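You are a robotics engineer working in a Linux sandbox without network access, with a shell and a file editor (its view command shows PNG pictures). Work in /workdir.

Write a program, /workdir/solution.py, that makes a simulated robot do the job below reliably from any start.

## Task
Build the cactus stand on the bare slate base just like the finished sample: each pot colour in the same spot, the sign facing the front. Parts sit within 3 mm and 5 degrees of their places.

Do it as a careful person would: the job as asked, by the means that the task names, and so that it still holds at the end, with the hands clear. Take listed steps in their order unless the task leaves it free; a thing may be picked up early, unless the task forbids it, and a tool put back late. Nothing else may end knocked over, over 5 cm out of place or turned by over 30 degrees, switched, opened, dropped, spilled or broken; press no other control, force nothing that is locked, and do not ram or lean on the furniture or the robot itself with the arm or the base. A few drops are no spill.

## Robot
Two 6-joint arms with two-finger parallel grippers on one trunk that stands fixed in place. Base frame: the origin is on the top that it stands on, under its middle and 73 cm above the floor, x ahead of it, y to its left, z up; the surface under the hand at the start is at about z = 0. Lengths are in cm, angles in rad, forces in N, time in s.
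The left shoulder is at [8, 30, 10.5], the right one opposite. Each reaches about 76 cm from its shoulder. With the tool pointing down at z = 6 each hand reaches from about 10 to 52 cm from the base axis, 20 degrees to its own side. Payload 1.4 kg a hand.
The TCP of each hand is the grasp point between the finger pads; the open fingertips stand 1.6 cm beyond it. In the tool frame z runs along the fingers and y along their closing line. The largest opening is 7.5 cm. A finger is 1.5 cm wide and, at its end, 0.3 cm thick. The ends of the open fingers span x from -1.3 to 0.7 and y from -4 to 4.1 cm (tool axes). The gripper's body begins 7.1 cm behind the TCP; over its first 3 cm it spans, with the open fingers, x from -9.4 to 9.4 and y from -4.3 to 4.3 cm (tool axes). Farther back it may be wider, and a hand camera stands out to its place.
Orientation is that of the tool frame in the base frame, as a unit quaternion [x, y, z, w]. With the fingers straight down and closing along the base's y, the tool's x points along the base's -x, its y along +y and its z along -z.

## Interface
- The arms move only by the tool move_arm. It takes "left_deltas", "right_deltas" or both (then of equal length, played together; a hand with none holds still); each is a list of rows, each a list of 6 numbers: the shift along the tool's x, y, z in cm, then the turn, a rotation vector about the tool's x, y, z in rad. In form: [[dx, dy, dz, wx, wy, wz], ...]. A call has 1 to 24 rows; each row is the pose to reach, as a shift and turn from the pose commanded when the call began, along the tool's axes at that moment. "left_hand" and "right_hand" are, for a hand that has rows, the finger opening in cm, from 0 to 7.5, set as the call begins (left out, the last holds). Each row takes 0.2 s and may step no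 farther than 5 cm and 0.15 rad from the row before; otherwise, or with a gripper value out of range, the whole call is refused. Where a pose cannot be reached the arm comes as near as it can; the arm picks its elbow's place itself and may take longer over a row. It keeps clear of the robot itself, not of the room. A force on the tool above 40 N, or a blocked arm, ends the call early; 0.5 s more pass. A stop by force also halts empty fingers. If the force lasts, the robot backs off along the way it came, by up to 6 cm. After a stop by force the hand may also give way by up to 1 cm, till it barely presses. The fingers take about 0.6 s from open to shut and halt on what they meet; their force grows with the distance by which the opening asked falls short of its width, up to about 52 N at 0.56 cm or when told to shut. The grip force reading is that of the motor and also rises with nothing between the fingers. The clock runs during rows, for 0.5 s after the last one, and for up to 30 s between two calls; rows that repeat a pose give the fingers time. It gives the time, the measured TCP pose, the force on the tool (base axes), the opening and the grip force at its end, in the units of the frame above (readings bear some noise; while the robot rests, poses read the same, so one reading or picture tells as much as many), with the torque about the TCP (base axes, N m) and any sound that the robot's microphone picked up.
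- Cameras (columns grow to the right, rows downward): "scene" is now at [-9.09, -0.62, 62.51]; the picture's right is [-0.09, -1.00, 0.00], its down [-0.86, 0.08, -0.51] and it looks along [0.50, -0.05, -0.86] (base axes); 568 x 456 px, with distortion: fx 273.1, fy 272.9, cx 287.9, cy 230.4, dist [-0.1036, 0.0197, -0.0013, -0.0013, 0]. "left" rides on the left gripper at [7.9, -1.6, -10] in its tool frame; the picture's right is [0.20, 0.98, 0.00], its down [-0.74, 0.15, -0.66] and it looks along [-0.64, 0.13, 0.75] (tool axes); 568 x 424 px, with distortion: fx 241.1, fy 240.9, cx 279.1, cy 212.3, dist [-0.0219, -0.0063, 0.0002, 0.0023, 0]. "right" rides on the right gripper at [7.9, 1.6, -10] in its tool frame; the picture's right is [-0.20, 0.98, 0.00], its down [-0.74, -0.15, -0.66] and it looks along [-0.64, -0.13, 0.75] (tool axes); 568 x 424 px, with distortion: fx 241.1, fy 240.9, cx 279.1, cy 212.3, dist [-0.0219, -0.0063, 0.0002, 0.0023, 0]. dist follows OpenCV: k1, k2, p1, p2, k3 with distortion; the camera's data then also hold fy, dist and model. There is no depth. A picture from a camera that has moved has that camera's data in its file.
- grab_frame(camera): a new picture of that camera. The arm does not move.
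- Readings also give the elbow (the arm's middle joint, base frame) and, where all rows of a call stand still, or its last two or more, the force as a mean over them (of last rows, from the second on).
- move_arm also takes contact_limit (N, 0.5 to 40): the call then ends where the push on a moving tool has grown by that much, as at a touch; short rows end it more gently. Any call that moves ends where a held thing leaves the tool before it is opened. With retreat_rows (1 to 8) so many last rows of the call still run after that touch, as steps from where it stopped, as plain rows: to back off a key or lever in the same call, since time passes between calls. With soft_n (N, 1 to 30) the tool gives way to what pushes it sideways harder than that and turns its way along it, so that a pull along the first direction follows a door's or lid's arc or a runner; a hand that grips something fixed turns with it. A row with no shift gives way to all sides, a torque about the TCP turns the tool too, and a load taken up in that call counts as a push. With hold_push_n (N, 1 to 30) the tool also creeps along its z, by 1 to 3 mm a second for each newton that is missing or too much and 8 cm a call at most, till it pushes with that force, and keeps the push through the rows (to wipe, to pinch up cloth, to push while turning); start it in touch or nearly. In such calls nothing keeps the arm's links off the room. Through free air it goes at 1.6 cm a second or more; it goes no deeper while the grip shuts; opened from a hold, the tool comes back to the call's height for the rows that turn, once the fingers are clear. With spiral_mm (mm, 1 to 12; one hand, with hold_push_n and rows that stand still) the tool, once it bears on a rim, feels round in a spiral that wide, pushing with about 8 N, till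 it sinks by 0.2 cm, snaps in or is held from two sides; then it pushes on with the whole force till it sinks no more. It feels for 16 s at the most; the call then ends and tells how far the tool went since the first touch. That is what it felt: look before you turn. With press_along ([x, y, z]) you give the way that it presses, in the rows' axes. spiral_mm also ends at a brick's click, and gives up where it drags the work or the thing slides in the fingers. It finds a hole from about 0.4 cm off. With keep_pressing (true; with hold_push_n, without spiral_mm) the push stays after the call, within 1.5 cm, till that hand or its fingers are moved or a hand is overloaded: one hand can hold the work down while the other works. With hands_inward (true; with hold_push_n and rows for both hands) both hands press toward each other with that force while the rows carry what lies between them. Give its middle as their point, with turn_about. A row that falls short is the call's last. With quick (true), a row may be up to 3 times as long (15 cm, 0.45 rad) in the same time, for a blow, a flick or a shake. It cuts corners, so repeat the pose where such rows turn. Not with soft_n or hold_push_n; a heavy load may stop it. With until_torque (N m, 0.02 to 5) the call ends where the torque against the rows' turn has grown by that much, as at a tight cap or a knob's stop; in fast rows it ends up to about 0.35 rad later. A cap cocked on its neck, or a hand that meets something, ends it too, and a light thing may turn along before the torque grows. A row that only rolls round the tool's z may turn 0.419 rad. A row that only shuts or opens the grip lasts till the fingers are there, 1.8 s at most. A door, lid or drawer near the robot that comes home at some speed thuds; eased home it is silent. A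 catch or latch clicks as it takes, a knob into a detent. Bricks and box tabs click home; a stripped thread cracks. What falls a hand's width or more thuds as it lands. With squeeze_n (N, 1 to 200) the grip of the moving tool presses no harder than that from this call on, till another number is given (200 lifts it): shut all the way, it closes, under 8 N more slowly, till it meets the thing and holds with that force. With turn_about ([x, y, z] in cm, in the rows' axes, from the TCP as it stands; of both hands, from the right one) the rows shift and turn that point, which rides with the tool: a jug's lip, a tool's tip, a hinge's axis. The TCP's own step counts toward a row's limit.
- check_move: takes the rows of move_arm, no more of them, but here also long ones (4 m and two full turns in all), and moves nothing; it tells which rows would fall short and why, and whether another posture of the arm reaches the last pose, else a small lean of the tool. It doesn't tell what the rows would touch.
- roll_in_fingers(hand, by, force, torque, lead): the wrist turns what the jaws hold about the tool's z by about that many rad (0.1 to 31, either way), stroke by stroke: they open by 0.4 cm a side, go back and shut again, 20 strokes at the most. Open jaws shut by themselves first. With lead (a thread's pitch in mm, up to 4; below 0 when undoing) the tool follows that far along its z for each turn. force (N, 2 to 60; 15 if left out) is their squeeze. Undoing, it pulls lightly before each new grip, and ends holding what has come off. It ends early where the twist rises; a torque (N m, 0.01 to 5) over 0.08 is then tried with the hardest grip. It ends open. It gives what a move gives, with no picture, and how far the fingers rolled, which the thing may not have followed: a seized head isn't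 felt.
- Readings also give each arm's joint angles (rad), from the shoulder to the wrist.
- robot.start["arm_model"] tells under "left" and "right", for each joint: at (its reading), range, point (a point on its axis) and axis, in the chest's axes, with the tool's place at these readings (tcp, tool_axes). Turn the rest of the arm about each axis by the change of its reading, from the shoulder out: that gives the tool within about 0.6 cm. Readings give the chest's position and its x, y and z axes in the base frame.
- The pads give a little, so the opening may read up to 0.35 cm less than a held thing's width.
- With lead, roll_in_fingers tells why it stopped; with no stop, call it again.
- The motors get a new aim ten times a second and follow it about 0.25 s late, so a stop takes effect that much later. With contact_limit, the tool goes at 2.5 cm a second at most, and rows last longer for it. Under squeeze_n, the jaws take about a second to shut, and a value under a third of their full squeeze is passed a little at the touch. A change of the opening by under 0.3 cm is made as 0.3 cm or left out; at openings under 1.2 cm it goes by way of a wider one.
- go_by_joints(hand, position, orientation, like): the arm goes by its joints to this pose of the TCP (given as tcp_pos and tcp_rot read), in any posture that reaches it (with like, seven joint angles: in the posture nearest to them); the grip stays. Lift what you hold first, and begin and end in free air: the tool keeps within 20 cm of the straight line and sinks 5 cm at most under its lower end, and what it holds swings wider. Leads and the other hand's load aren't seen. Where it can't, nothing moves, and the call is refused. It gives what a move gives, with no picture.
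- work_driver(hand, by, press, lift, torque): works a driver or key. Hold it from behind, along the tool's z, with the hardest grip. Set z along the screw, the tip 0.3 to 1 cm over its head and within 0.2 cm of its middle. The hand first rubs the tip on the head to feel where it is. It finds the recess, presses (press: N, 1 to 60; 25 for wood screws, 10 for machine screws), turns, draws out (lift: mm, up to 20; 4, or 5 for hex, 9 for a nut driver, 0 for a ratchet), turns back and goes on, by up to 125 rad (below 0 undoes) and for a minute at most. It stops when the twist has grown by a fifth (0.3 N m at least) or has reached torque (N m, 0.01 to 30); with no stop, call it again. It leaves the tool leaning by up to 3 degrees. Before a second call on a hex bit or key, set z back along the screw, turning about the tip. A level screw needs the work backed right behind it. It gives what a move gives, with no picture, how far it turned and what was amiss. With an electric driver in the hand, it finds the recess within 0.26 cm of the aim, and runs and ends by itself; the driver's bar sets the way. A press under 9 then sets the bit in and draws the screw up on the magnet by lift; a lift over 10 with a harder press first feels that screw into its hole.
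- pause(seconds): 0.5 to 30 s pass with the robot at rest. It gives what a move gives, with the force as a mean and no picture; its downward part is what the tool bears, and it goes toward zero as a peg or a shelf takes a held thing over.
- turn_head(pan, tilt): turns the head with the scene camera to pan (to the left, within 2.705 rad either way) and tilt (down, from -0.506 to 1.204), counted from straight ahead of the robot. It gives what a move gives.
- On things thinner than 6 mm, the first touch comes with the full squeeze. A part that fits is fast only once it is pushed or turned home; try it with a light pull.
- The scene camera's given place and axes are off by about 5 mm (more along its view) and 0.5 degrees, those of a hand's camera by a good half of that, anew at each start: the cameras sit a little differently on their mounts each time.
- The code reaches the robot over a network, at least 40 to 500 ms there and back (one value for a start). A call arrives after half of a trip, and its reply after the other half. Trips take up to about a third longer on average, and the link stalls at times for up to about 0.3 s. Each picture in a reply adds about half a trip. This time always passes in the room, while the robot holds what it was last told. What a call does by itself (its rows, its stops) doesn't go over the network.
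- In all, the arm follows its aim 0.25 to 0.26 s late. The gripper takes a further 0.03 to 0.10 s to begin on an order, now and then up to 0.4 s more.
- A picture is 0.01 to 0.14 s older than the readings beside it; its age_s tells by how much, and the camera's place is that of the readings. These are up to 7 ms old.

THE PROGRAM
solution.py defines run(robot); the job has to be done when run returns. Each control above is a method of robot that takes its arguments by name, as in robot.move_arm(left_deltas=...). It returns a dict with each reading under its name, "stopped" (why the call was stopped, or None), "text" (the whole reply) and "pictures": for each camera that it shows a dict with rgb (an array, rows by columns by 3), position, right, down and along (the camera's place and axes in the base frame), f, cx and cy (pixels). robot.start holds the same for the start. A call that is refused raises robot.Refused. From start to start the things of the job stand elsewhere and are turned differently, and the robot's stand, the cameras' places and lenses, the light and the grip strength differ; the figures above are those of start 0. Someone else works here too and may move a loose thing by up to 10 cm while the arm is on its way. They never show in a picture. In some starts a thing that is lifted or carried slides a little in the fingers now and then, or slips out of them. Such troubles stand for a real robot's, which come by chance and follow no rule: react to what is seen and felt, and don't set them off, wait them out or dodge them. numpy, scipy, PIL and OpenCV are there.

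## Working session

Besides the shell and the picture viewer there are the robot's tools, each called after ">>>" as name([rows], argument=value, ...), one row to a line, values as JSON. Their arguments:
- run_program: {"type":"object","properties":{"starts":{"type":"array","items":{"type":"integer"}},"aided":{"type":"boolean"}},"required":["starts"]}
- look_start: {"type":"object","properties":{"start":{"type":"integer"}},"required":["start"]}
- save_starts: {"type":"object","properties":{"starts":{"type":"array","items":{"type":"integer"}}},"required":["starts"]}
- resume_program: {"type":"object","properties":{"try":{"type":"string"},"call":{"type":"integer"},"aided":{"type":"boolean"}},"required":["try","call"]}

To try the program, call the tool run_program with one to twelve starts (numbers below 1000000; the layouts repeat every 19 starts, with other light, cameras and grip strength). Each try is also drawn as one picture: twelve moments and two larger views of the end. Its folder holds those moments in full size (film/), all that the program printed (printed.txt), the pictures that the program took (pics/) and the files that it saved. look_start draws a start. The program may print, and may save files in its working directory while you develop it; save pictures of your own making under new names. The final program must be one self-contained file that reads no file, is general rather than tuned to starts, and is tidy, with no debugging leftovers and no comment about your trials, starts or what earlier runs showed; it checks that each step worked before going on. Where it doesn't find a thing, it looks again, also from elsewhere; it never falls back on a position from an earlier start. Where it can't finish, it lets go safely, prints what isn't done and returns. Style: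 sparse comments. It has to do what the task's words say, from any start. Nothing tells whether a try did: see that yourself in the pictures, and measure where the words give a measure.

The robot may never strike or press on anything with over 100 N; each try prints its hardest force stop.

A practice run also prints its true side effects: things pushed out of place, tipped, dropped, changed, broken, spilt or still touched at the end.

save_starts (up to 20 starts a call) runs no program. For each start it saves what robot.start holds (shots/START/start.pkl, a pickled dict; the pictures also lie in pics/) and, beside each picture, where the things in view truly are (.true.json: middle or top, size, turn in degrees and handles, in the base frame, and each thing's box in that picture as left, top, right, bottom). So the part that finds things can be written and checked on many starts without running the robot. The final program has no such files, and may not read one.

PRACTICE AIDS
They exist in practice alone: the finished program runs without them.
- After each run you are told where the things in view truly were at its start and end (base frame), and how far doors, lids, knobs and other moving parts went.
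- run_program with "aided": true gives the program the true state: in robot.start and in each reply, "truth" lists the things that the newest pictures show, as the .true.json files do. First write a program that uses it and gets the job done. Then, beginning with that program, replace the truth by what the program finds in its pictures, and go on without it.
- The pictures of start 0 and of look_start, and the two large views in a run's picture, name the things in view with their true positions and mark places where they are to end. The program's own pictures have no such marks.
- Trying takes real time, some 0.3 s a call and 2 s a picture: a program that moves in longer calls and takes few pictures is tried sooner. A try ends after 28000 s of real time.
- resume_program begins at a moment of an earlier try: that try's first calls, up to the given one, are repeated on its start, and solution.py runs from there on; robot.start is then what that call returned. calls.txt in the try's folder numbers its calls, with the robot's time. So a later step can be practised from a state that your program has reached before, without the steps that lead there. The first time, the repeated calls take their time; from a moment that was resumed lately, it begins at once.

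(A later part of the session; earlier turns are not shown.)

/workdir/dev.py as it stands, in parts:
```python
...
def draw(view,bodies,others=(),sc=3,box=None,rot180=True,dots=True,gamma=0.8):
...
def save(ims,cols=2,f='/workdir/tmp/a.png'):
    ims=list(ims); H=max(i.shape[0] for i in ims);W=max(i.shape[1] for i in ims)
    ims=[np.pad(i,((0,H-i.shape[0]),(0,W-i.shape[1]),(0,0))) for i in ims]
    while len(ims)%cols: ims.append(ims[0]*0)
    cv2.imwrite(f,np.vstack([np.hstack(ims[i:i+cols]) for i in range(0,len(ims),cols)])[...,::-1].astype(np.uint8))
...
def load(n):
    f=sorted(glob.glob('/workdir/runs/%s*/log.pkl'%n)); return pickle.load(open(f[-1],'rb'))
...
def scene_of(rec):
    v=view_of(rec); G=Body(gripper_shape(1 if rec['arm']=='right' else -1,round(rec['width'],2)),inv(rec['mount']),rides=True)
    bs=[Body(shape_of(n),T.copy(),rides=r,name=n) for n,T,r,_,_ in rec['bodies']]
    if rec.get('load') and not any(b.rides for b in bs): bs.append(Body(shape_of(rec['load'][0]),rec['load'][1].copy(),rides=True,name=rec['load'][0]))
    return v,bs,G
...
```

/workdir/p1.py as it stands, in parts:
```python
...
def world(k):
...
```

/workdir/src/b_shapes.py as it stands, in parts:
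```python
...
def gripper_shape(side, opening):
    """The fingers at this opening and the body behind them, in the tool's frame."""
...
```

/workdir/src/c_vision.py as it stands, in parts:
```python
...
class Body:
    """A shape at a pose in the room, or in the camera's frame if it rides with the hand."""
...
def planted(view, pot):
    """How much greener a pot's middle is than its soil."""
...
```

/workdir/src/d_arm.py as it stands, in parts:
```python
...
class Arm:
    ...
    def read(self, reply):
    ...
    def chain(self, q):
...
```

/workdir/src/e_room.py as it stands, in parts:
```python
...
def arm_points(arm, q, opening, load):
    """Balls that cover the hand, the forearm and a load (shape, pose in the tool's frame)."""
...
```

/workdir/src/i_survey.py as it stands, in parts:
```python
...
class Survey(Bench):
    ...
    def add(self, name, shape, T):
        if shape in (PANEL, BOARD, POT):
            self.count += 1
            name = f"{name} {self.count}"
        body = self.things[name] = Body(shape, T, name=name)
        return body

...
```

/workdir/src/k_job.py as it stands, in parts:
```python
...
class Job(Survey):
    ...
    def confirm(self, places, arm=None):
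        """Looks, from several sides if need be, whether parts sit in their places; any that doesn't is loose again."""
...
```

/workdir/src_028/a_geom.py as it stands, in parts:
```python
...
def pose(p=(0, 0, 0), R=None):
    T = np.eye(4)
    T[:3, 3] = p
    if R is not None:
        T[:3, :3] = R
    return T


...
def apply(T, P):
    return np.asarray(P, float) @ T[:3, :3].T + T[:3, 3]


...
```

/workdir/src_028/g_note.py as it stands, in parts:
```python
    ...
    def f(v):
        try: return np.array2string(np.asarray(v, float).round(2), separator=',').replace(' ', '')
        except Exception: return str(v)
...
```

>>> run_program(starts=[103,98,99,100])

```text
start 103: the program ran to its end; ended at 768 s after 655 calls; force stops 0; side effects: none; picture: runs/029_start103/film.png
truly, at the start (base frame, cm): bare slate base middle [30.1, -5.9, 0.8], turned -93.0 degrees; stepped side panel middle [44.8, 14.5, 7.2], turned -90.0 degrees; stepped side panel middle [44.8, 9.5, 7.2], turned -90.0 degrees; plant shelf board middle [13.3, 14.0, 0.4], turned 178.0 degrees; plant shelf board middle [17.3, -5.7, 0.4], turned -101.0 degrees; plant shelf board middle [29.6, 10.9, 0.4], turned -146.0 degrees; red-potted cactus middle [23.0, -16.8, 1.5], turned -68.0 degrees; pink-potted cactus middle [11.8, -20.2, 2.3], turned -81.0 degrees; yellow-potted cactus middle [28.4, -17.6, 1.7], turned -58.0 degrees; blue-potted cactus middle [22.7, -21.3, 1.5], turned -73.0 degrees; black-potted cactus middle [37.1, -19.2, 2.3], turned -74.0 degrees; white-potted cactus middle [35.5, -25.6, 2.0], turned -55.0 degrees; little shop sign middle [41.5, -2.5, 1.7], turned -90.0 degrees; white eaves frame middle [42.3, 30.5, 0.4], turned -90.0 degrees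; gold finial middle [41.6, 40.5, 1.3], turned 90.0 degrees; glazed roof middle [27.3, 31.0, 3.2], turned -90.0 degrees
truly, at the end (base frame, cm): bare slate base middle [30.1, -5.9, 0.8], turned -93.0 degrees; stepped side panel middle [31.1, -0.1, 7.5], turned -93.0 degrees; stepped side panel middle [30.4, -11.7, 7.5], turned -93.0 degrees; plant shelf board middle [26.8, -5.7, 4.0], turned -94.0 degrees; plant shelf board middle [33.2, -6.0, 8.8], turned -93.0 degrees; plant shelf board middle [30.0, -5.9, 6.4], turned 86.0 degrees; red-potted cactus middle [29.8, -8.3, 7.8], turned -79.0 degrees; pink-potted cactus middle [33.4, -3.7, 11.0], turned -112.0 degrees; yellow-potted cactus middle [26.6, -8.1, 5.6], turned -90.0 degrees; blue-potted cactus middle [27.0, -3.3, 5.4], turned -74.0 degrees; black-potted cactus middle [33.0, -8.5, 11.0], turned -98.0 degrees; white-potted cactus middle [30.1, -3.5, 8.3], turned -68.0 degrees; little shop sign middle [35.5, -6.2, 13.6], turned -93.0 degrees; brick plinth middle [29.5, 47.0, 1.0], turned -90.0 degrees; brown mailer left lid wing middle [28.3, -55.5, 0.2], turned to 0.0 degrees (shut 90.0, open 0.0); brown mailer left back ear middle [19.5, -54.5, 0.2], turned to 0.0 degrees (shut 90.0, open 0.0)
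truly, parts that move: brown mailer left lid wing turns from 90 (shut) to 0 (open) degrees: 0 at the start, 0 to 0 on the way, 0 at the end; brown mailer left back ear turns from 90 (shut) to 0 (open) degrees: 0 at the start, 0 to 0 on the way, 0 at the end
wall 1508 cpu 147 {'go_by_joints': (2, 1), 'check_move': (155, 171), 'move_arm': (315, 864), 'turn_head': (3, 2), 'grab_frame': (180, 322)}

start 98: the program ran to its end; ended at 1015 s after 698 calls; force stops 0; side effects: none; picture: runs/029_start98/film.png
truly, at the start (base frame, cm): bare slate base middle [29.0, -9.6, 0.8], turned -100.0 degrees; stepped side panel middle [44.8, 9.5, 7.2], turned -90.0 degrees; stepped side panel middle [44.8, 4.5, 7.2], turned -90.0 degrees; plant shelf board middle [8.9, 9.6, 0.4], turned -85.0 degrees; plant shelf board middle [14.0, -14.9, 0.4], turned 121.0 degrees; plant shelf board middle [29.5, 4.9, 0.4], turned 25.0 degrees; red-potted cactus middle [24.4, -22.3, 1.5], turned -85.0 degrees; pink-potted cactus middle [15.7, -25.9, 2.3], turned -175.0 degrees; yellow-potted cactus middle [32.5, -21.3, 1.7], turned -99.0 degrees; blue-potted cactus middle [25.7, -32.1, 1.5], turned -42.0 degrees; black-potted cactus middle [37.5, -23.9, 2.3], turned -40.0 degrees; white-potted cactus middle [23.4, -27.8, 2.0], turned -159.0 degrees; little shop sign middle [41.5, -7.5, 1.7], turned -90.0 degrees; white eaves frame middle [42.3, 25.5, 0.4], turned -90.0 degrees; gold finial middle [41.6, 35.5, 1.3], turned 90.0 degrees; glazed roof middle [27.3, 26.0, 3.2], turned -90.0 degrees
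truly, at the end (base frame, cm): bare slate base middle [29.1, -9.6, 0.8], turned -100.0 degrees; stepped side panel middle [30.7, -4.0, 7.5], turned -100.0 degrees; stepped side panel middle [28.6, -15.4, 7.5], turned -100.0 degrees; plant shelf board middle [28.9, -9.6, 6.4], turned -100.0 degrees; plant shelf board middle [25.7, -9.0, 4.0], turned 80.0 degrees; plant shelf board middle [32.1, -10.1, 8.8], turned 79.0 degrees; red-potted cactus middle [28.5, -12.0, 7.8], turned -88.0 degrees; pink-potted cactus middle [32.6, -7.7, 11.0], turned -75.0 degrees; yellow-potted cactus middle [25.3, -11.4, 5.6], turned -101.0 degrees; blue-potted cactus middle [26.1, -6.6, 5.4], turned -19.0 degrees; black-potted cactus middle [31.6, -12.5, 11.0], turned -63.0 degrees; white-potted cactus middle [29.4, -7.2, 8.3], turned -147.0 degrees; little shop sign middle [34.4, -10.5, 13.6], turned -100.0 degrees; brick plinth middle [29.5, 42.0, 1.0], turned -90.0 degrees; green cactus kit middle [24.3, -43.0, 0.9], turned -88.0 degrees; orange crate kit middle [32.3, -43.0, 0.9], turned -88.0 degrees
truly, parts that move: brown mailer left lid wing turns from 90 (shut) to 0 (open) degrees: 0 at the start, 0 to 0 on the way, 0 at the end; brown mailer left inner wall turns from 90 (shut) to 0 (open) degrees: 0 at the start, 0 to 0 on the way, 0 at the end
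pot: the pot 11 isn't where it was
wall 2006 cpu 167 {'go_by_joints': (2, 1), 'check_move': (164, 246), 'move_arm': (331, 1125), 'turn_head': (4, 4), 'grab_frame': (197, 460)}

start 99: the program ran to its end; ended at 1229 s after 974 calls; force stops 0; side effects: none; picture: runs/029_start99/film.png
truly, at the start (base frame, cm): bare slate base middle [28.7, -5.8, 0.8], turned -101.0 degrees; stepped side panel middle [44.8, 14.5, 7.2], turned -90.0 degrees; stepped side panel middle [44.8, 9.5, 7.2], turned -90.0 degrees; plant shelf board middle [15.7, -2.6, 0.4], turned 83.0 degrees; plant shelf board middle [28.4, 16.8, 0.4], turned -101.0 degrees; plant shelf board middle [35.5, 12.1, 0.4], turned -94.0 degrees; red-potted cactus middle [33.7, -19.3, 1.5], turned -86.0 degrees; pink-potted cactus middle [18.4, -21.1, 2.3], turned 81.0 degrees; yellow-potted cactus middle [17.8, -15.5, 1.7], turned -66.0 degrees; blue-potted cactus middle [27.4, -26.9, 1.5], turned -85.0 degrees; black-potted cactus middle [39.4, -13.9, 2.3], turned -38.0 degrees; white-potted cactus middle [46.8, -15.1, 2.0], turned -51.0 degrees; little shop sign middle [41.5, -2.5, 1.7], turned -90.0 degrees; white eaves frame middle [42.3, 30.5, 0.4], turned -90.0 degrees; finished sample stand middle [47.4, -30.9, 7.5], turned -95.0 degrees; gold finial middle [41.6, 40.5, 1.3], turned 90.0 degrees
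truly, at the end (base frame, cm): bare slate base middle [28.7, -5.8, 0.8], turned -101.0 degrees; stepped side panel middle [30.3, -0.2, 7.5], turned -101.0 degrees; stepped side panel middle [28.3, -11.6, 7.5], turned -101.0 degrees; plant shelf board middle [31.7, -6.4, 8.8], turned 80.0 degrees; plant shelf board middle [25.5, -5.2, 4.0], turned -100.0 degrees; plant shelf board middle [28.6, -5.8, 6.4], turned -100.0 degrees; red-potted cactus middle [28.1, -8.2, 7.8], turned -117.0 degrees; pink-potted cactus middle [32.1, -4.0, 11.0], turned 79.0 degrees; yellow-potted cactus middle [25.1, -7.6, 5.6], turned -99.0 degrees; blue-potted cactus middle [25.8, -2.8, 5.4], turned -75.0 degrees; black-potted cactus middle [31.3, -8.8, 11.0], turned -103.0 degrees; white-potted cactus middle [28.9, -3.4, 8.3], turned -84.0 degrees; little shop sign middle [34.0, -6.8, 13.6], turned -100.0 degrees; brick plinth middle [29.5, 47.0, 1.0], turned -90.0 degrees; brown mailer left lid wing middle [28.3, -55.5, 0.2], turned to 0.0 degrees (shut 90.0, open 0.0); brown mailer left back ear middle [19.5, -54.5, 0.2], turned to 0.0 degrees (shut 90.0, open 0.0)
truly, parts that move: brown mailer left lid wing turns from 90 (shut) to 0 (open) degrees: 0 at the start, 0 to 0 on the way, 0 at the end; brown mailer left back ear turns from 90 (shut) to 0 (open) degrees: 0 at the start, 0 to 0 on the way, 0 at the end; brown mailer left inner wall turns from 90 (shut) to 0 (open) degrees: 0 at the start, 0 to 0 on the way, 0 at the end
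sign: the sign doesn't go in
wall 2995 cpu 344 {'go_by_joints': (2, 1), 'check_move': (195, 293), 'move_arm': (512, 1681), 'turn_head': (4, 5), 'grab_frame': (261, 672)}

start 100: the program ran to its end; ended at 1259 s after 1027 calls; force stops 0; side effects: none; picture: runs/029_start100/film.png
truly, at the start (base frame, cm): bare slate base middle [29.6, -11.2, 0.8], turned -90.0 degrees; stepped side panel middle [44.8, 9.5, 7.2], turned -90.0 degrees; stepped side panel middle [44.8, 4.5, 7.2], turned -90.0 degrees; plant shelf board middle [9.1, -7.2, 0.4], turned -81.0 degrees; plant shelf board middle [24.2, 5.8, 0.4], turned -73.0 degrees; plant shelf board middle [33.9, 5.7, 0.4], turned -104.0 degrees; red-potted cactus middle [18.2, -17.7, 1.5], turned -25.0 degrees; pink-potted cactus middle [13.0, -20.6, 2.3], turned -91.0 degrees; yellow-potted cactus middle [30.5, -22.2, 1.7], turned -7.0 degrees; blue-potted cactus middle [22.7, -30.4, 1.5], turned -25.0 degrees; black-potted cactus middle [36.2, -22.0, 2.3], turned -61.0 degrees; white-potted cactus middle [35.3, -28.1, 2.0], turned -46.0 degrees; little shop sign middle [41.5, -7.5, 1.7], turned -90.0 degrees; white eaves frame middle [42.3, 25.5, 0.4], turned -90.0 degrees; gold finial middle [41.6, 35.5, 1.3], turned 90.0 degrees; finished sample stand middle [48.0, -27.3, 7.5], turned -106.0 degrees
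truly, at the end (base frame, cm): bare slate base middle [29.6, -11.2, 0.8], turned -90.0 degrees; stepped side panel middle [30.2, -5.4, 7.5], turned -90.0 degrees; stepped side panel middle [30.2, -17.0, 7.5], turned -90.0 degrees; plant shelf board middle [26.2, -11.2, 4.0], turned -90.0 degrees; plant shelf board middle [32.6, -11.2, 8.8], turned -90.0 degrees; plant shelf board middle [29.4, -11.2, 6.4], turned -90.0 degrees; red-potted cactus middle [29.4, -13.6, 7.8], turned -40.0 degrees; pink-potted cactus middle [32.5, -8.8, 11.0], turned 53.0 degrees; yellow-potted cactus middle [26.2, -13.6, 5.6], turned -70.0 degrees; blue-potted cactus middle [26.2, -8.8, 5.4], turned 25.0 degrees; black-potted cactus middle [32.6, -13.6, 11.0], turned -149.0 degrees; white-potted cactus middle [29.4, -8.8, 8.3], turned -49.0 degrees; little shop sign middle [35.0, -11.2, 13.6], turned -90.0 degrees; green cactus kit middle [24.3, -43.0, 0.9], turned -88.0 degrees; orange crate kit middle [32.3, -43.0, 0.9], turned -88.0 degrees; brick plinth middle [29.5, 42.0, 1.0], turned -90.0 degrees
truly, parts that move: brown mailer left lid wing turns from 90 (shut) to 0 (open) degrees: 0 at the start, 0 to 0 on the way, 0 at the end; brown mailer left inner wall turns from 90 (shut) to 0 (open) degrees: 0 at the start, 0 to 0 on the way, 0 at the end; brown mailer left wall top turns from 90 (shut) to 0 (open) degrees: 0 at the start, 0 to 0 on the way, 0 at the end
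panel: the left arm stopped: it fell short
panel: the left arm stopped: it fell short
panel: the left arm stopped: it fell short
wall 2890 cpu 225 {'go_by_joints': (5, 7), 'check_move': (206, 289), 'move_arm': (569, 1854), 'turn_head': (7, 11), 'grab_frame': (240, 505)}
```

```bash
cd /workdir && cp -r src src_029
grep -n -B7 -A1 "STOP" runs/029_start100/log.txt | cut -d: -f2- | cut -c1-330 | head -40; echo; grep -B3 "TROUBLE" runs/029_start98/log.txt | cut -c1-200; grep -c BLOCKED runs/029*/log.txt; grep -h "placed" runs/029*/log.txt | grep -v "ok=1" | cut -c1-150
```

```text
59-53 settle l k=4. e=[-0.06,-0.03,-0.05,-0.29,0.13,0.45]
60-54 load l score=0.82 loose=0.1 d=[0.,-0.04,-0.,-0.05,-0.02,0.19] n=120. w=0.33
61-55 stand l score=1. d=[0.01,-0.02,-0.01,-0.08,0.01,0.14] sd=[0.04,0.03,0.02] lean=[]
62-56 aside r score=0.76 s2=0.9 d=[-0.,0.,-0.01,0.02,0.07,-0.] sd=[0.02,0.02,0.02] n=241.
63-57 settle l k=0. e=[-0.06,-0.05,-0.06,-0.42,0.1,0.56]
64-58 settle l k=5. e=[-0.06,-0.03,-0.06,-0.34,0.1,0.38]
65-59 aligned l e=[0.09,-0.02,1.14,0.05,-0.29,-0.38] f=[2.5,-2.4,-0.1]
60 STOP l text=None['left hand out of reach, approached as far as the arm can: row 1 (row 1: the arm would meet the other arm; short by 0.3 cm and 0.017 rad)'] lag=[-0.,0.04,0.01,0.,-0.,-0.]
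 it fell short 
--
84-78 load l score=0.82 loose=0.1 d=[0.,-0.03,-0.,0.01,-0.02,0.2] n=117. w=0.33
85-79 stand l score=1. d=[-0.04,0.05,-0.05,0.03,0.02,-0.26] sd=[0.04,0.02,0.02] lean=[]
86-80 aside r score=0.82 s2=0.94 d=[-0.02,0.,0.01,0.02,0.16,0.01] sd=[0.02,0.02,0.02] n=225.
87-81 settle l k=0. e=[0.07,0.02,-0.05,0.05,-0.38,-0.76]
88-82 settle l k=4. e=[0.02,0.03,-0.06,-0.03,-0.28,-0.07]
89-83 aligned l e=[0.01,-0.07,1.13,-0.26,0.09,0.07] f=[0.4,-0.8,-0.2]
90-84 tap l e=[-0.03,0.02,0.2,0.71,0.68,-0.08] f=[-1.9,1.8,0.3]
85 STOP l text=None['left hand out of reach, approached as far as the arm can: row 2 (row 2: the arm would meet the other arm; short by 0.8 cm and 0.017 rad)'] lag=[0.,0.03,0.05,-0.03,-0.,0.]
 it fell short 
--
108-102 settle l k=3. e=[-0.01,0.02,-0.03,-0.19,-0.14,0.41]
109-103 load l score=0.82 loose=0.1 d=[0.01,-0.04,-0.,-0.02,-0.01,0.23] n=119. w=0.33
110-104 stand l score=1. d=[-0.07,0.11,-0.03,0.09,0.12,0.05] sd=[0.04,0.02,0.02] lean=[]
111-105 aside r score=0.77 s2=0.89 d=[0.06,-0.,-0.08,-0.01,-0.21,-0.01] sd=[0.02,0.02,0.02] n=219.
112-106 settle l k=0. e=[-0.16,0.15,0.03,-0.08,0.2,0.44]
113-107 settle l k=3. e=[0.01,-0.04,0.02,-0.31,-0.1,-0.22]
114-108 aligned l e=[0.01,-0.01,1.05,0.03,-0.08,0.22] f=[1.5,-3.8,-0.8]
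109 STOP l text=None['left hand out of reach, approached as far as the arm can: row 2 (row 2: the arm would meet the other arm; short by 0.6 cm and 0.017 rad)'] lag=[0.,0.03,0.,0.,-0.,-0.]
 it fell short 

377 snapshot 564 pot_0_-1 
378 plan ('pot', 0, -1) pot 11 r cost=1.56 lean=29. turn=0.
379 part pot 11 r score=0.24 d=[0.98,2.11,0.15,-0.,0.,-0.] n=111.
380 TROUBLE the pot 11 isn't where it was 
runs/029_start100/log.txt:0
runs/029_start103/log.txt:0
runs/029_start98/log.txt:0
runs/029_start99/log.txt:0
```

```bash
cd /workdir && sed -n '/snapshot .* sign/,$p' runs/029_start99/log.txt | grep -E "aside|aligned|tap|press|TROUBLE|plan|grip" | cut -c1-112 | head -120
```

```text
372 plan ('sign',) sign r cost=1.4 lean=20. turn=0.
378 grip r w=0.3 e=[-0.02,-0.08,-0.17,-0.56,0.14,0.01] f=[-0.4,0.2,0.2]
382 aside l score=0.86 s2=0.82 d=[0.,0.52,-0.21,0.62,-0.,-0.01] sd=[0.02,0.04,0.02] n=220.
386 aside l score=0.78 s2=0.83 d=[-0.,-0.08,0.03,0.22,0.,-0.02] sd=[0.02,0.03,0.02] n=211.
391 aside l score=0.79 s2=0.82 d=[-0.,-0.01,0.04,0.2,0.,-0.01] sd=[0.02,0.03,0.02] n=199.
396 aside l score=0.78 s2=0.83 d=[-0.,-0.04,-0.04,-0.1,0.,-0.01] sd=[0.02,0.03,0.02] n=199.
399 aligned r e=[-0.06,-0.06,2.38,0.83,-0.08,-0.18] f=[2.3,1.9,2.]
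400 tap r e=[-0.,0.,1.87,0.27,0.42,-0.07] f=[-0.6,-0.6,1.5]
403 aside l score=0.76 s2=0.83 d=[-0.,0.03,-0.03,0.06,0.,-0.02] sd=[0.02,0.04,0.02] n=195.
408 aside l score=0.8 s2=0.83 d=[-0.,-0.05,0.03,-0.1,0.,-0.02] sd=[0.02,0.03,0.02] n=202.
413 aside l score=0.79 s2=0.83 d=[-0.,0.02,0.,-0.33,0.,-0.02] sd=[0.02,0.04,0.02] n=202.
415 aligned r e=[-0.01,-0.03,2.46,-0.08,-0.5,0.13] f=[3.9,2.9,1.2]
416 tap r e=[-0.,-0.02,1.79,-0.93,0.28,0.16] f=[-0.5,-0.7,1.8]
419 aside l score=0.75 s2=0.81 d=[-0.,0.02,-0.05,0.41,0.,-0.02] sd=[0.02,0.04,0.02] n=189.
424 aside l score=0.76 s2=0.82 d=[-0.,-0.01,0.02,-0.14,0.,-0.02] sd=[0.02,0.03,0.02] n=194.
429 aside l score=0.83 s2=0.81 d=[-0.,-0.01,0.01,-0.09,0.,-0.01] sd=[0.02,0.04,0.02] n=210.
432 aligned r e=[-0.01,-0.03,2.3,0.23,-0.59,-0.05] f=[3.6,1.9,1.1]
433 tap r e=[-0.02,-0.04,1.81,-0.47,0.01,-0.06] f=[-1.5,0.,0.3]
436 aside l score=0.79 s2=0.82 d=[-0.,0.03,0.03,0.19,0.,-0.02] sd=[0.02,0.04,0.02] n=200.
441 aside l score=0.76 s2=0.82 d=[-0.,-0.04,-0.01,-0.23,-0.,-0.02] sd=[0.02,0.04,0.02] n=198.
443 aligned r e=[-0.07,-0.07,2.36,0.08,-0.4,0.05] f=[0.6,0.,0.3]
444 tap r e=[0.02,0.03,1.76,-0.53,0.13,0.04] f=[-0.9,-0.5,-0.3]
445 aside l score=0.78 s2=0.8 d=[-0.,0.04,0.25,0.95,0.,-0.02] sd=[0.02,0.04,0.02] n=196.
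448 aside l score=0.72 s2=0.8 d=[-0.,0.02,0.04,0.88,0.,-0.03] sd=[0.02,0.04,0.03] n=198.
453 aside l score=0.74 s2=0.81 d=[-0.,0.02,-0.09,0.2,0.,-0.02] sd=[0.02,0.04,0.03] n=187.
458 aside l score=0.81 s2=0.8 d=[-0.,-0.01,-0.02,0.21,-0.,-0.02] sd=[0.02,0.04,0.03] n=191.
461 aligned r e=[-0.01,-0.07,2.25,1.64,-0.14,0.04] f=[-1.5,-0.6,-0.8]
462 tap r e=[0.,-0.05,1.78,1.03,0.4,-0.01] f=[-2.9,-2.5,-0.1]
465 aside l score=0.77 s2=0.81 d=[-0.,-0.04,-0.05,-1.94,0.,-0.02] sd=[0.02,0.03,0.02] n=202.
470 aside l score=0.77 s2=0.8 d=[-0.,-0.02,-0.1,-0.7,0.,-0.04] sd=[0.02,0.03,0.02] n=204.
475 aside l score=0.85 s2=0.82 d=[-0.,-0.,-0.04,-0.42,0.,-0.02] sd=[0.02,0.03,0.02] n=220.
478 aligned r e=[-0.02,0.02,2.45,-1.67,0.07,0.14] f=[0.7,0.5,1.2]
479 tap r e=[0.04,0.08,1.8,-2.43,0.74,0.14] f=[-0.9,-2.5,-0.3]
482 aside l score=0.84 s2=0.81 d=[-0.,-0.03,-0.08,-0.46,0.,-0.04] sd=[0.02,0.03,0.02] n=223.
487 aside l score=0.83 s2=0.81 d=[-0.,-0.,0.01,-0.3,-0.,-0.04] sd=[0.02,0.03,0.02] n=220.
492 aside l score=0.84 s2=0.8 d=[-0.,-0.,-0.,-0.14,-0.,-0.04] sd=[0.02,0.03,0.02] n=220.
495 aligned r e=[-0.04,-0.04,2.43,-0.23,-0.65,0.39] f=[1.6,1.3,1.2]
496 tap r e=[0.,0.,1.86,-0.89,-0.06,0.39] f=[-2.,-0.7,2.1]
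499 aside l score=0.76 s2=0.8 d=[-0.,0.04,-0.02,0.72,-0.,-0.04] sd=[0.02,0.03,0.02] n=199.
501 aligned r e=[-0.06,-0.08,2.42,0.86,-0.4,0.04] f=[4.5,3.9,3.5]
502 tap r e=[-0.08,0.09,1.73,0.34,0.53,0.2] f=[-0.5,0.4,0.9]
503 aside l score=0.92 s2=0.73 d=[-0.,-0.23,0.03,0.06,0.,-0.02] sd=[0.02,0.04,0.02] n=204.
506 aside l score=0.93 s2=0.75 d=[0.,0.11,-0.03,-0.23,-0.,-0.03] sd=[0.02,0.04,0.02] n=229.
508 aligned r e=[-0.08,-0.05,2.34,-0.29,-0.49,0.1] f=[4.9,3.5,3.7]
509 tap r e=[-0.06,0.01,1.72,-0.99,0.12,0.14] f=[-2.,-2.2,1.8]
512 aside l score=0.9 s2=0.73 d=[0.,0.05,0.01,0.51,-0.,-0.01] sd=[0.02,0.04,0.02] n=203.
517 aside l score=0.93 s2=0.74 d=[-0.,-0.04,0.01,-0.34,0.,-0.01] sd=[0.02,0.04,0.02] n=240.
522 aside l score=0.92 s2=0.74 d=[-0.,-0.01,-0.02,0.06,0.,-0.03] sd=[0.02,0.04,0.02] n=236.
524 aligned r e=[-0.04,-0.06,2.35,0.44,-0.69,0.14] f=[2.4,2.1,2.8]
525 tap r e=[-0.09,-0.02,1.84,-0.13,-0.01,0.2] f=[-0.4,0.,2.1]
528 aside l score=0.94 s2=0.73 d=[-0.,0.01,0.,-0.04,0.,-0.04] sd=[0.02,0.04,0.02] n=234.
530 aligned r e=[-0.07,-0.04,2.36,0.37,-0.46,-0.04] f=[4.6,3.6,3.6]
531 tap r e=[-0.07,-0.05,1.79,-0.27,0.11,-0.05] f=[0.4,0.4,2.3]
534 aside l score=0.94 s2=0.74 d=[-0.,-0.,-0.,-0.07,0.,-0.02] sd=[0.02,0.04,0.02] n=240.
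539 aside l score=0.93 s2=0.75 d=[-0.,-0.01,0.02,-0.08,0.,-0.04] sd=[0.02,0.04,0.02] n=220.
544 aside l score=0.91 s2=0.74 d=[-0.,-0.,0.,0.02,0.,-0.04] sd=[0.02,0.04,0.02] n=219.
547 aligned r e=[0.,-0.,2.33,0.7,-0.2,0.19] f=[0.3,0.7,0.2]
548 tap r e=[0.02,0.02,1.83,0.06,0.38,0.17] f=[-1.,-0.3,1.5]
549 TROUBLE the sign doesn't go in 
554 aside l score=0.8 s2=0.82 d=[-0.,-0.01,-0.15,-0.47,0.,0.] sd=[0.02,0.03,0.02] n=251.
558 aside l score=0.81 s2=0.81 d=[0.,0.11,0.23,1.,-0.,-0.01] sd=[0.02,0.03,0.02] n=203.
563 aside l score=0.76 s2=0.82 d=[-0.,0.05,0.04,0.31,0.,-0.02] sd=[0.02,0.04,0.02] n=206.
568 aside l score=0.78 s2=0.82 d=[-0.,0.04,-0.02,-0.04,0.,-0.02] sd=[0.02,0.03,0.02] n=200.
571 aligned r e=[0.04,-0.04,2.29,0.63,-0.45,-0.02] f=[-0.1,-0.4,0.]
572 tap r e=[0.11,0.06,1.81,0.15,0.01,-0.02] f=[-0.4,-1.6,0.9]
575 aside l score=0.73 s2=0.82 d=[-0.,-0.03,-0.05,-0.02,0.,-0.02] sd=[0.02,0.03,0.02] n=193.
580 aside l score=0.72 s2=0.81 d=[-0.,0.02,0.06,-0.17,0.,-0.01] sd=[0.02,0.04,0.02] n=197.
585 aside l score=0.72 s2=0.81 d=[-0.,-0.02,-0.01,0.1,0.,-0.02] sd=[0.02,0.04,0.02] n=192.
587 aligned r e=[-0.03,-0.07,2.31,0.51,-0.3,-0.11] f=[0.9,0.5,1.4]
588 tap r e=[0.01,-0.02,1.77,-0.11,0.24,-0.12] f=[-0.7,-0.8,1.3]
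591 aside l score=0.8 s2=0.81 d=[-0.,-0.02,0.09,-0.93,0.,-0.02] sd=[0.02,0.03,0.02] n=206.
596 aside l score=0.79 s2=0.81 d=[-0.,-0.01,-0.,-0.14,0.,-0.02] sd=[0.02,0.04,0.02] n=202.
598 aligned r e=[-0.08,0.02,2.47,-0.49,-0.62,-0.06] f=[0.9,0.9,1.2]
599 tap r e=[-0.1,0.02,1.8,-1.32,0.14,-0.05] f=[-1.3,-1.8,-0.9]
602 aside l score=0.78 s2=0.79 d=[-0.,-0.,-0.09,0.82,0.,-0.02] sd=[0.02,0.04,0.02] n=198.
607 aside l score=0.79 s2=0.8 d=[-0.,0.02,0.02,0.15,0.,-0.02] sd=[0.02,0.04,0.02] n=201.
612 aside l score=0.79 s2=0.8 d=[-0.,0.,0.,0.02,0.,-0.02] sd=[0.02,0.04,0.02] n=202.
615 aligned r e=[-0.04,-0.1,2.26,1.35,-0.37,0.27] f=[1.5,1.3,1.2]
616 tap r e=[0.01,-0.05,2.01,1.12,-0.17,0.31] f=[-0.6,-0.3,1.9]
617 tap r e=[-0.11,-0.23,1.29,0.09,0.66,0.29] f=[-1.2,-1.5,1.7]
618 aside l score=0.78 s2=0.8 d=[-0.,0.07,-0.1,-0.46,0.,-0.01] sd=[0.02,0.03,0.02] n=192.
621 aside l score=0.74 s2=0.79 d=[-0.,-0.07,-0.04,0.37,0.,-0.] sd=[0.02,0.03,0.02] n=184.
626 aside l score=0.79 s2=0.8 d=[-0.,-0.01,0.02,-0.08,0.,-0.] sd=[0.02,0.03,0.02] n=192.
628 aligned r e=[-0.01,0.01,1.44,1.15,-0.27,-0.03] f=[1.2,-0.3,0.1]
629 tap r e=[-0.,0.02,0.95,0.53,0.29,-0.04] f=[-0.1,1.,2.5]
630 tap r e=[-0.12,-0.12,0.29,-0.39,1.12,-0.11] f=[-0.7,-1.3,0.]
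633 aside l score=0.74 s2=0.79 d=[0.,-0.01,0.06,0.07,0.,-0.] sd=[0.02,0.04,0.03] n=159.
634 press r e=[-0.02,0.16,0.15,0.73,0.83,0.23] f=[3.1,0.9,10.]
637 aside l score=0.76 s2=0.81 d=[-0.,-0.01,-0.01,-0.18,0.,-0.01] sd=[0.02,0.03,0.03] n=161.
638 press r e=[-0.03,0.13,0.16,0.57,0.78,0.17] f=[-1.,-2.,11.5]
```

```bash
cd /workdir && cat > t15.py <<'E'
exec(open('/workdir/p1.py').read().split("if __name__")[0])
def links(A,q):
    T,_,J=A.chain(q); z=T[:3,2]; p=T[:3,3]
    return {'upper':np.linspace(J[1],J[2],15),'fore':np.linspace(J[2],J[3],15),'wrist':np.linspace(J[3],J[4],5),'hand':np.linspace(J[4],p-8*z,5),'cam':apply(T,[(8.4,1.8*A.side,-11.2)]),'tip':np.linspace(p-7*z,p,4)}
for n in ('029_start100','029_start103','029_start98','029_start99'):
    B=world(int(n.split('start')[1])%19); L=load(n); last={}; rows=[]
    for i,r in enumerate(L):
        if r['arm'] and 'q' in r: last[r['arm']]=(i,r['motor'],r['width'])
        if r['tag'] in('STOP','press') and len(last)==2 and abs(last['left'][0]-last['right'][0])<12:
            a,b=links(B.left,last['left'][1]),links(B.right,last['right'][1])
            d=sorted((round(cdist(a[k],b[m]).min(),1),k,m) for k in a for m in b)
            B.left.motor,B.right.motor=last['left'][1],last['right'][1]
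            c=cdist(*[arm_points(A,A.motor,last[A.name][2],None)[:,:3] for A in B.arms]); ra,rb=[arm_points(A,A.motor,last[A.name][2],None)[:,3] for A in B.arms]
            rows.append((d[0][0],r['tag'],r['arm'],i,[(float(x),k,m) for x,k,m in d[:3]],round((c-ra[:,None]-rb).min(),1)))
    for r in sorted(rows)[:5]: print(n,*r[1:])
E
python t15.py
```

```text
029_start100 press right 491 [(10.6, 'tip', 'cam'), (15.3, 'tip', 'hand'), (15.6, 'tip', 'tip')] 5.0
029_start100 STOP left 85 [(12.7, 'hand', 'tip'), (12.8, 'tip', 'tip'), (15.1, 'cam', 'tip')] 4.0
029_start100 STOP left 109 [(12.7, 'tip', 'tip'), (13.0, 'hand', 'tip'), (15.1, 'cam', 'tip')] 4.1
029_start100 press left 139 [(13.1, 'tip', 'tip'), (13.4, 'hand', 'tip'), (15.7, 'wrist', 'tip')] 3.6
029_start100 press right 429 [(13.1, 'tip', 'tip'), (13.5, 'tip', 'hand'), (16.0, 'tip', 'cam')] 5.3
029_start103 press right 365 [(10.8, 'tip', 'cam'), (12.5, 'tip', 'hand'), (13.4, 'tip', 'tip')] 4.9
029_start103 press right 273 [(11.5, 'tip', 'hand'), (11.7, 'tip', 'cam'), (12.1, 'tip', 'tip')] 5.4
029_start103 press right 334 [(11.9, 'tip', 'hand'), (12.9, 'tip', 'wrist'), (13.4, 'tip', 'tip')] 4.4
029_start103 press left 91 [(12.5, 'cam', 'tip'), (15.1, 'hand', 'tip'), (15.4, 'tip', 'tip')] 7.3
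029_start103 press right 248 [(13.1, 'tip', 'cam'), (14.8, 'tip', 'hand'), (14.9, 'tip', 'tip')] 8.1
029_start98 press right 306 [(11.9, 'tip', 'cam'), (12.6, 'tip', 'hand'), (12.6, 'tip', 'tip')] 5.2
029_start98 press left 57 [(12.9, 'tip', 'tip'), (13.3, 'hand', 'tip'), (16.5, 'cam', 'tip')] 4.8
029_start98 press right 374 [(13.1, 'tip', 'hand'), (13.8, 'tip', 'tip'), (14.6, 'tip', 'wrist')] 4.2
029_start98 press right 276 [(13.4, 'tip', 'cam'), (15.3, 'tip', 'hand'), (15.3, 'tip', 'tip')] 7.7
029_start98 press right 418 [(14.3, 'tip', 'hand'), (14.9, 'tip', 'tip'), (15.4, 'tip', 'cam')] 6.5
029_start99 press left 54 [(11.8, 'hand', 'tip'), (11.8, 'tip', 'tip'), (12.5, 'cam', 'tip')] 4.5
029_start99 press right 210 [(13.4, 'tip', 'tip'), (14.0, 'tip', 'hand'), (16.0, 'tip', 'cam')] 4.9
029_start99 press right 271 [(13.6, 'tip', 'tip'), (14.0, 'tip', 'hand'), (16.4, 'tip', 'wrist')] 4.4
029_start99 press right 240 [(14.7, 'tip', 'cam'), (15.5, 'tip', 'tip'), (15.6, 'tip', 'hand')] 7.7
029_start99 press right 368 [(14.8, 'tip', 'hand'), (15.2, 'tip', 'tip'), (16.5, 'tip', 'wrist')] 5.7
```

```bash
cd /workdir && grep -E "pot 11|survey" runs/029_start98/log.txt | cut -c1-260; sed -n '/380 TROUBLE/,+8p' runs/029_start98/log.txt | cut -c1-200; grep -h -A40 "snapshot .* end" runs/029*/log.txt | cut -c1-130 | head -40; python - <<'E'
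exec(open('/workdir/dev.py').read())
for s in (103,98,99,100):
    L=load('029_start%d'%s); out=[]
    for i,r in enumerate(L):
        if r['tag']=='aside' and r['bodies'][0][0].startswith('pot') and L[i+1]['tag'].startswith('snap'): out.append('%.2f(%.2f,%.2f)'%(r['kw']['score'],r['kw']['d'][0],r['kw']['d'][2]))
    print(s,*out, 'min',min(r['kw']['score'] for r in L if r['tag']=='aside'), 'fails',sum(r['tag']=='aside fails' for r in L),'aligned',sum(r['tag']=='aligned' for r in L))
E
```

```text
0 survey  things=[('rack', 45.2, 7.5, 2), ('panel 1', 45.2, 10.0, 2), ('panel 2', 45.3, 5.0, 2), ('holder', 42.2, -6.8, -1), ('sign', 42.2, -6.8, -1), ('base', 30.0, -9.1, -10), ('sample', 59.0, -22.2, 0), ('board 3', 9.2, 10.0, 3), ('board 4', 14.5, -14.5, 30
23 inspect pot 11 r score=0.86 d=[-0.13,0.03,-0.12] tint=[2.16,0.45,0.06] planted=0.4
378 plan ('pot', 0, -1) pot 11 r cost=1.56 lean=29. turn=0.
379 part pot 11 r score=0.24 d=[0.98,2.11,0.15,-0.,0.,-0.] n=111.
380 TROUBLE the pot 11 isn't where it was 
382 survey  things=[('rack', 45.2, 7.5, 2), ('holder', 42.2, -6.8, -1), ('sign', 42.2, -6.8, -1), ('base', 30.3, -8.9, -10), ('sample', 58.9, -22.4, 2), ('panel 1', 31.9, -3.3, -10), ('panel 2', 29.9, -14.7, -10), ('board 4', 27.0, -8.4, -10), ('board 3', 30.2
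380 TROUBLE the pot 11 isn't where it was 
381 snapshot 567 trouble 
382 survey  things=[('rack', 45.2, 7.5, 2), ('holder', 42.2, -6.8, -1), ('sign', 42.2, -6.8, -1), ('base', 30.3, -8.9, -10), ('sample', 58.9, -22.4, 2), ('panel 1', 31.9, -3.3, -10), ('panel 2', 29.9,
383 inspect pot 14 r score=0.21 d=[-0.42,-0.69,0.31] tint=[2.62,0.1,0.02] planted=0.01
384 inspect pot 15 r score=0.89 d=[-0.51,-0.08,-0.31] tint=[2.18,0.44,0.07] planted=0.48
385 inspect pot 16 r score=0.15 d=[-0.05,-0.27,0.17] tint=[2.09,0.09,-0.42] planted=-0.25
386 plan ('pot', 0, -1) pot 15 r cost=0.58 lean=24. turn=0.
387 part pot 15 r score=0.88 d=[0.67,-0.03,0.05,-0.,-0.,0.] n=130.
388 part pot 15 r score=0.92 d=[-0.08,0.01,0.02,0.,-0.,0.] n=133.
601 snapshot 1022 end 
602 stand r score=0.77 d=[-0.41,-0.44,-0.02,-0.83,1.06,-0.18] sd=[0.06,0.05,0.03] lean=[-0.52,0.31]
603 placed pot 6 r ok=1. score=0.73 d=[-0.07,0.06,-0.02,-0.68,-0.33,0.] n=94.
604 placed pot 8 r ok=1. score=0.83 d=[-0.03,0.05,0.01,-0.61,0.29,-0.] n=94.
605 placed pot 9 r ok=1. score=0.82 d=[-0.09,0.03,0.01,-0.26,-0.68,-0.] n=99.
606 placed pot 7 r ok=1. score=0.78 d=[-0.11,0.03,0.03,-0.28,-0.8,-0.] n=83.
607 placed pot 10 r ok=1. score=0.72 d=[-0.1,0.04,0.02,0.05,-0.51,0.] n=92.
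608 placed pot 15 r ok=1. score=0.87 d=[-0.07,-0.01,0.05,-0.84,-0.17,-0.] n=99.
609 placed sign r ok=1. score=0.91 d=[-0.02,0.01,0.06,0.68,-1.27,0.81] n=206.
--
421 snapshot 650 end 
422 stand r score=0.74 d=[-0.18,0.12,0.03,-0.16,0.31,0.39] sd=[0.06,0.05,0.03] lean=[-0.47,-0.61]
423 placed pot 9 r ok=1. score=0.79 d=[0.02,0.11,0.02,-0.44,-0.25,-0.] n=101.
424 placed pot 7 r ok=1. score=0.84 d=[-0.,0.03,-0.04,-0.13,-0.18,-0.] n=96.
425 placed pot 11 r ok=1. score=0.93 d=[0.01,0.08,0.06,-0.62,-0.16,-0.] n=107.
426 placed pot 6 r ok=1. score=0.86 d=[-0.03,0.02,-0.02,-0.27,-0.12,-0.] n=95.
427 placed pot 10 r ok=1. score=0.96 d=[0.05,0.03,0.04,-0.61,0.07,0.] n=100.
428 placed pot 8 r ok=1. score=0.92 d=[-0.,0.04,0.03,-0.28,-0.19,0.] n=103.
429 placed sign r ok=1. score=0.9 d=[0.02,-0.23,0.05,-0.61,-1.96,-0.49] n=205.
--
479 snapshot 693 end 
480 stand r score=0.76 d=[-0.35,-0.77,-0.14,-1.19,1.02,-0.1] sd=[0.06,0.06,0.03] lean=[-0.67,0.05]
481 placed pot 6 r ok=1. score=0.78 d=[-0.02,0.07,0.02,-1.25,-0.04,-0.] n=101.
482 placed pot 9 r ok=1. score=0.79 d=[0.,0.04,-0.04,-0.09,0.38,0.] n=92.
483 placed pot 7 r ok=1. score=0.85 d=[0.01,-0.01,0.05,-0.6,-0.03,-0.] n=101.
484 placed pot 8 r ok=1. score=0.87 d=[-0.01,-0.01,0.03,-0.42,-0.13,-0.] n=94.
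485 placed pot 10 r ok=1. score=0.78 d=[-0.06,-0.01,-0.01,0.23,-0.37,0.] n=93.
486 placed pot 15 r ok=1. score=0.91 d=[-0.07,-0.04,0.06,-0.42,0.16,-0.] n=97.
487 placed sign r ok=1. score=0.93 d=[-0.02,-0.2,0.07,0.52,-1.96,0.63] n=221.
--
641 snapshot 967 end 
642 stand r score=0.74 d=[-0.07,0.04,-0.02,0.75,0.02,0.05] sd=[0.06,0.05,0.03] lean=[0.06,0.44]
643 placed pot 6 r ok=1. score=0.72 d=[-0.02,0.03,-0.03,-0.17,0.53,0.] n=92.
644 placed pot 7 r ok=1. score=0.87 d=[0.06,-0.03,0.05,0.22,0.61,-0.] n=103.
645 placed pot 10 r ok=1. score=0.78 d=[-0.06,0.03,-0.,0.14,-0.53,0.] n=89.
646 placed pot 9 r ok=1. score=0.8 d=[0.,-0.,0.04,0.14,0.2,0.] n=91.
647 placed pot 8 r ok=1. score=0.62 d=[0.1,0.13,-0.05,-0.48,0.46,-0.] n=83.
648 placed pot 11 r ok=1. score=0.7 d=[0.01,-0.01,0.01,0.27,0.18,-0.] n=90.
649 placed sign r ok=1. score=0.94 d=[-0.02,-0.11,0.05,-0.56,-1.06,-0.58] n=207.
103 0.83(0.02,-0.03) 0.85(0.07,-0.05) 0.86(0.02,-0.02) 0.47(0.17,-0.09) 0.97(-0.04,-0.00) 0.53(-0.05,0.04) min 0.36666666666666664 fails 0 aligned 13
98 0.72(-0.28,0.03) 0.79(-0.10,0.06) 0.77(0.09,-0.08) 0.68(-0.09,0.06) 0.71(-0.22,0.10) 0.85(-0.10,0.06) min 0.5333333333333333 fails 0 aligned 16
99 0.71(0.25,-0.14) 0.58(0.03,-0.00) 0.71(0.26,-0.15) 0.67(0.08,-0.05) 0.91(-0.21,0.12) 0.55(0.10,-0.06) min 0.3333333333333333 fails 0 aligned 28
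100 0.80(0.07,-0.03) 0.84(0.12,-0.03) 0.58(-0.00,0.01) 0.68(-0.00,0.03) 0.86(-0.26,0.14) 0.85(0.07,-0.05) min 0.4666666666666667 fails 0 aligned 23
```

```bash
cd /workdir && cat > t16.py <<'E'
exec(open('/workdir/dev.py').read())
ims=[]
for s in sys.argv[1:]:
    L=load(s); seen=set()
    for k,r in enumerate(L):
        if r['tag']=='aside' and r['bodies'][0][0].startswith('pot') and r['kw']['score']<0.6 and r['bodies'][0][0] not in seen:
            seen.add(r['bodies'][0][0]); v,bs,G=scene_of(r); h=[x for x in L[:k] if x['tag']=='load'][-1]
            H=Body(gripper_shape(1 if h['arm']=='right' else -1,round(h['width'],2)),h['tool'])
            im=draw(v,bs[:1],[G,H]+bs[1:],sc=5,box='auto'); cv2.putText(im,'%d %.2f p%.2f'%(k,r['kw']['score'],planted(v,bs[0])),(2,14),0,.5,(255,255,0),1); ims.append(im)
save(ims[:15],5)
E
python t16.py 029_start103 029_start98 029_start99 029_start100
```

```text
(no output)
```

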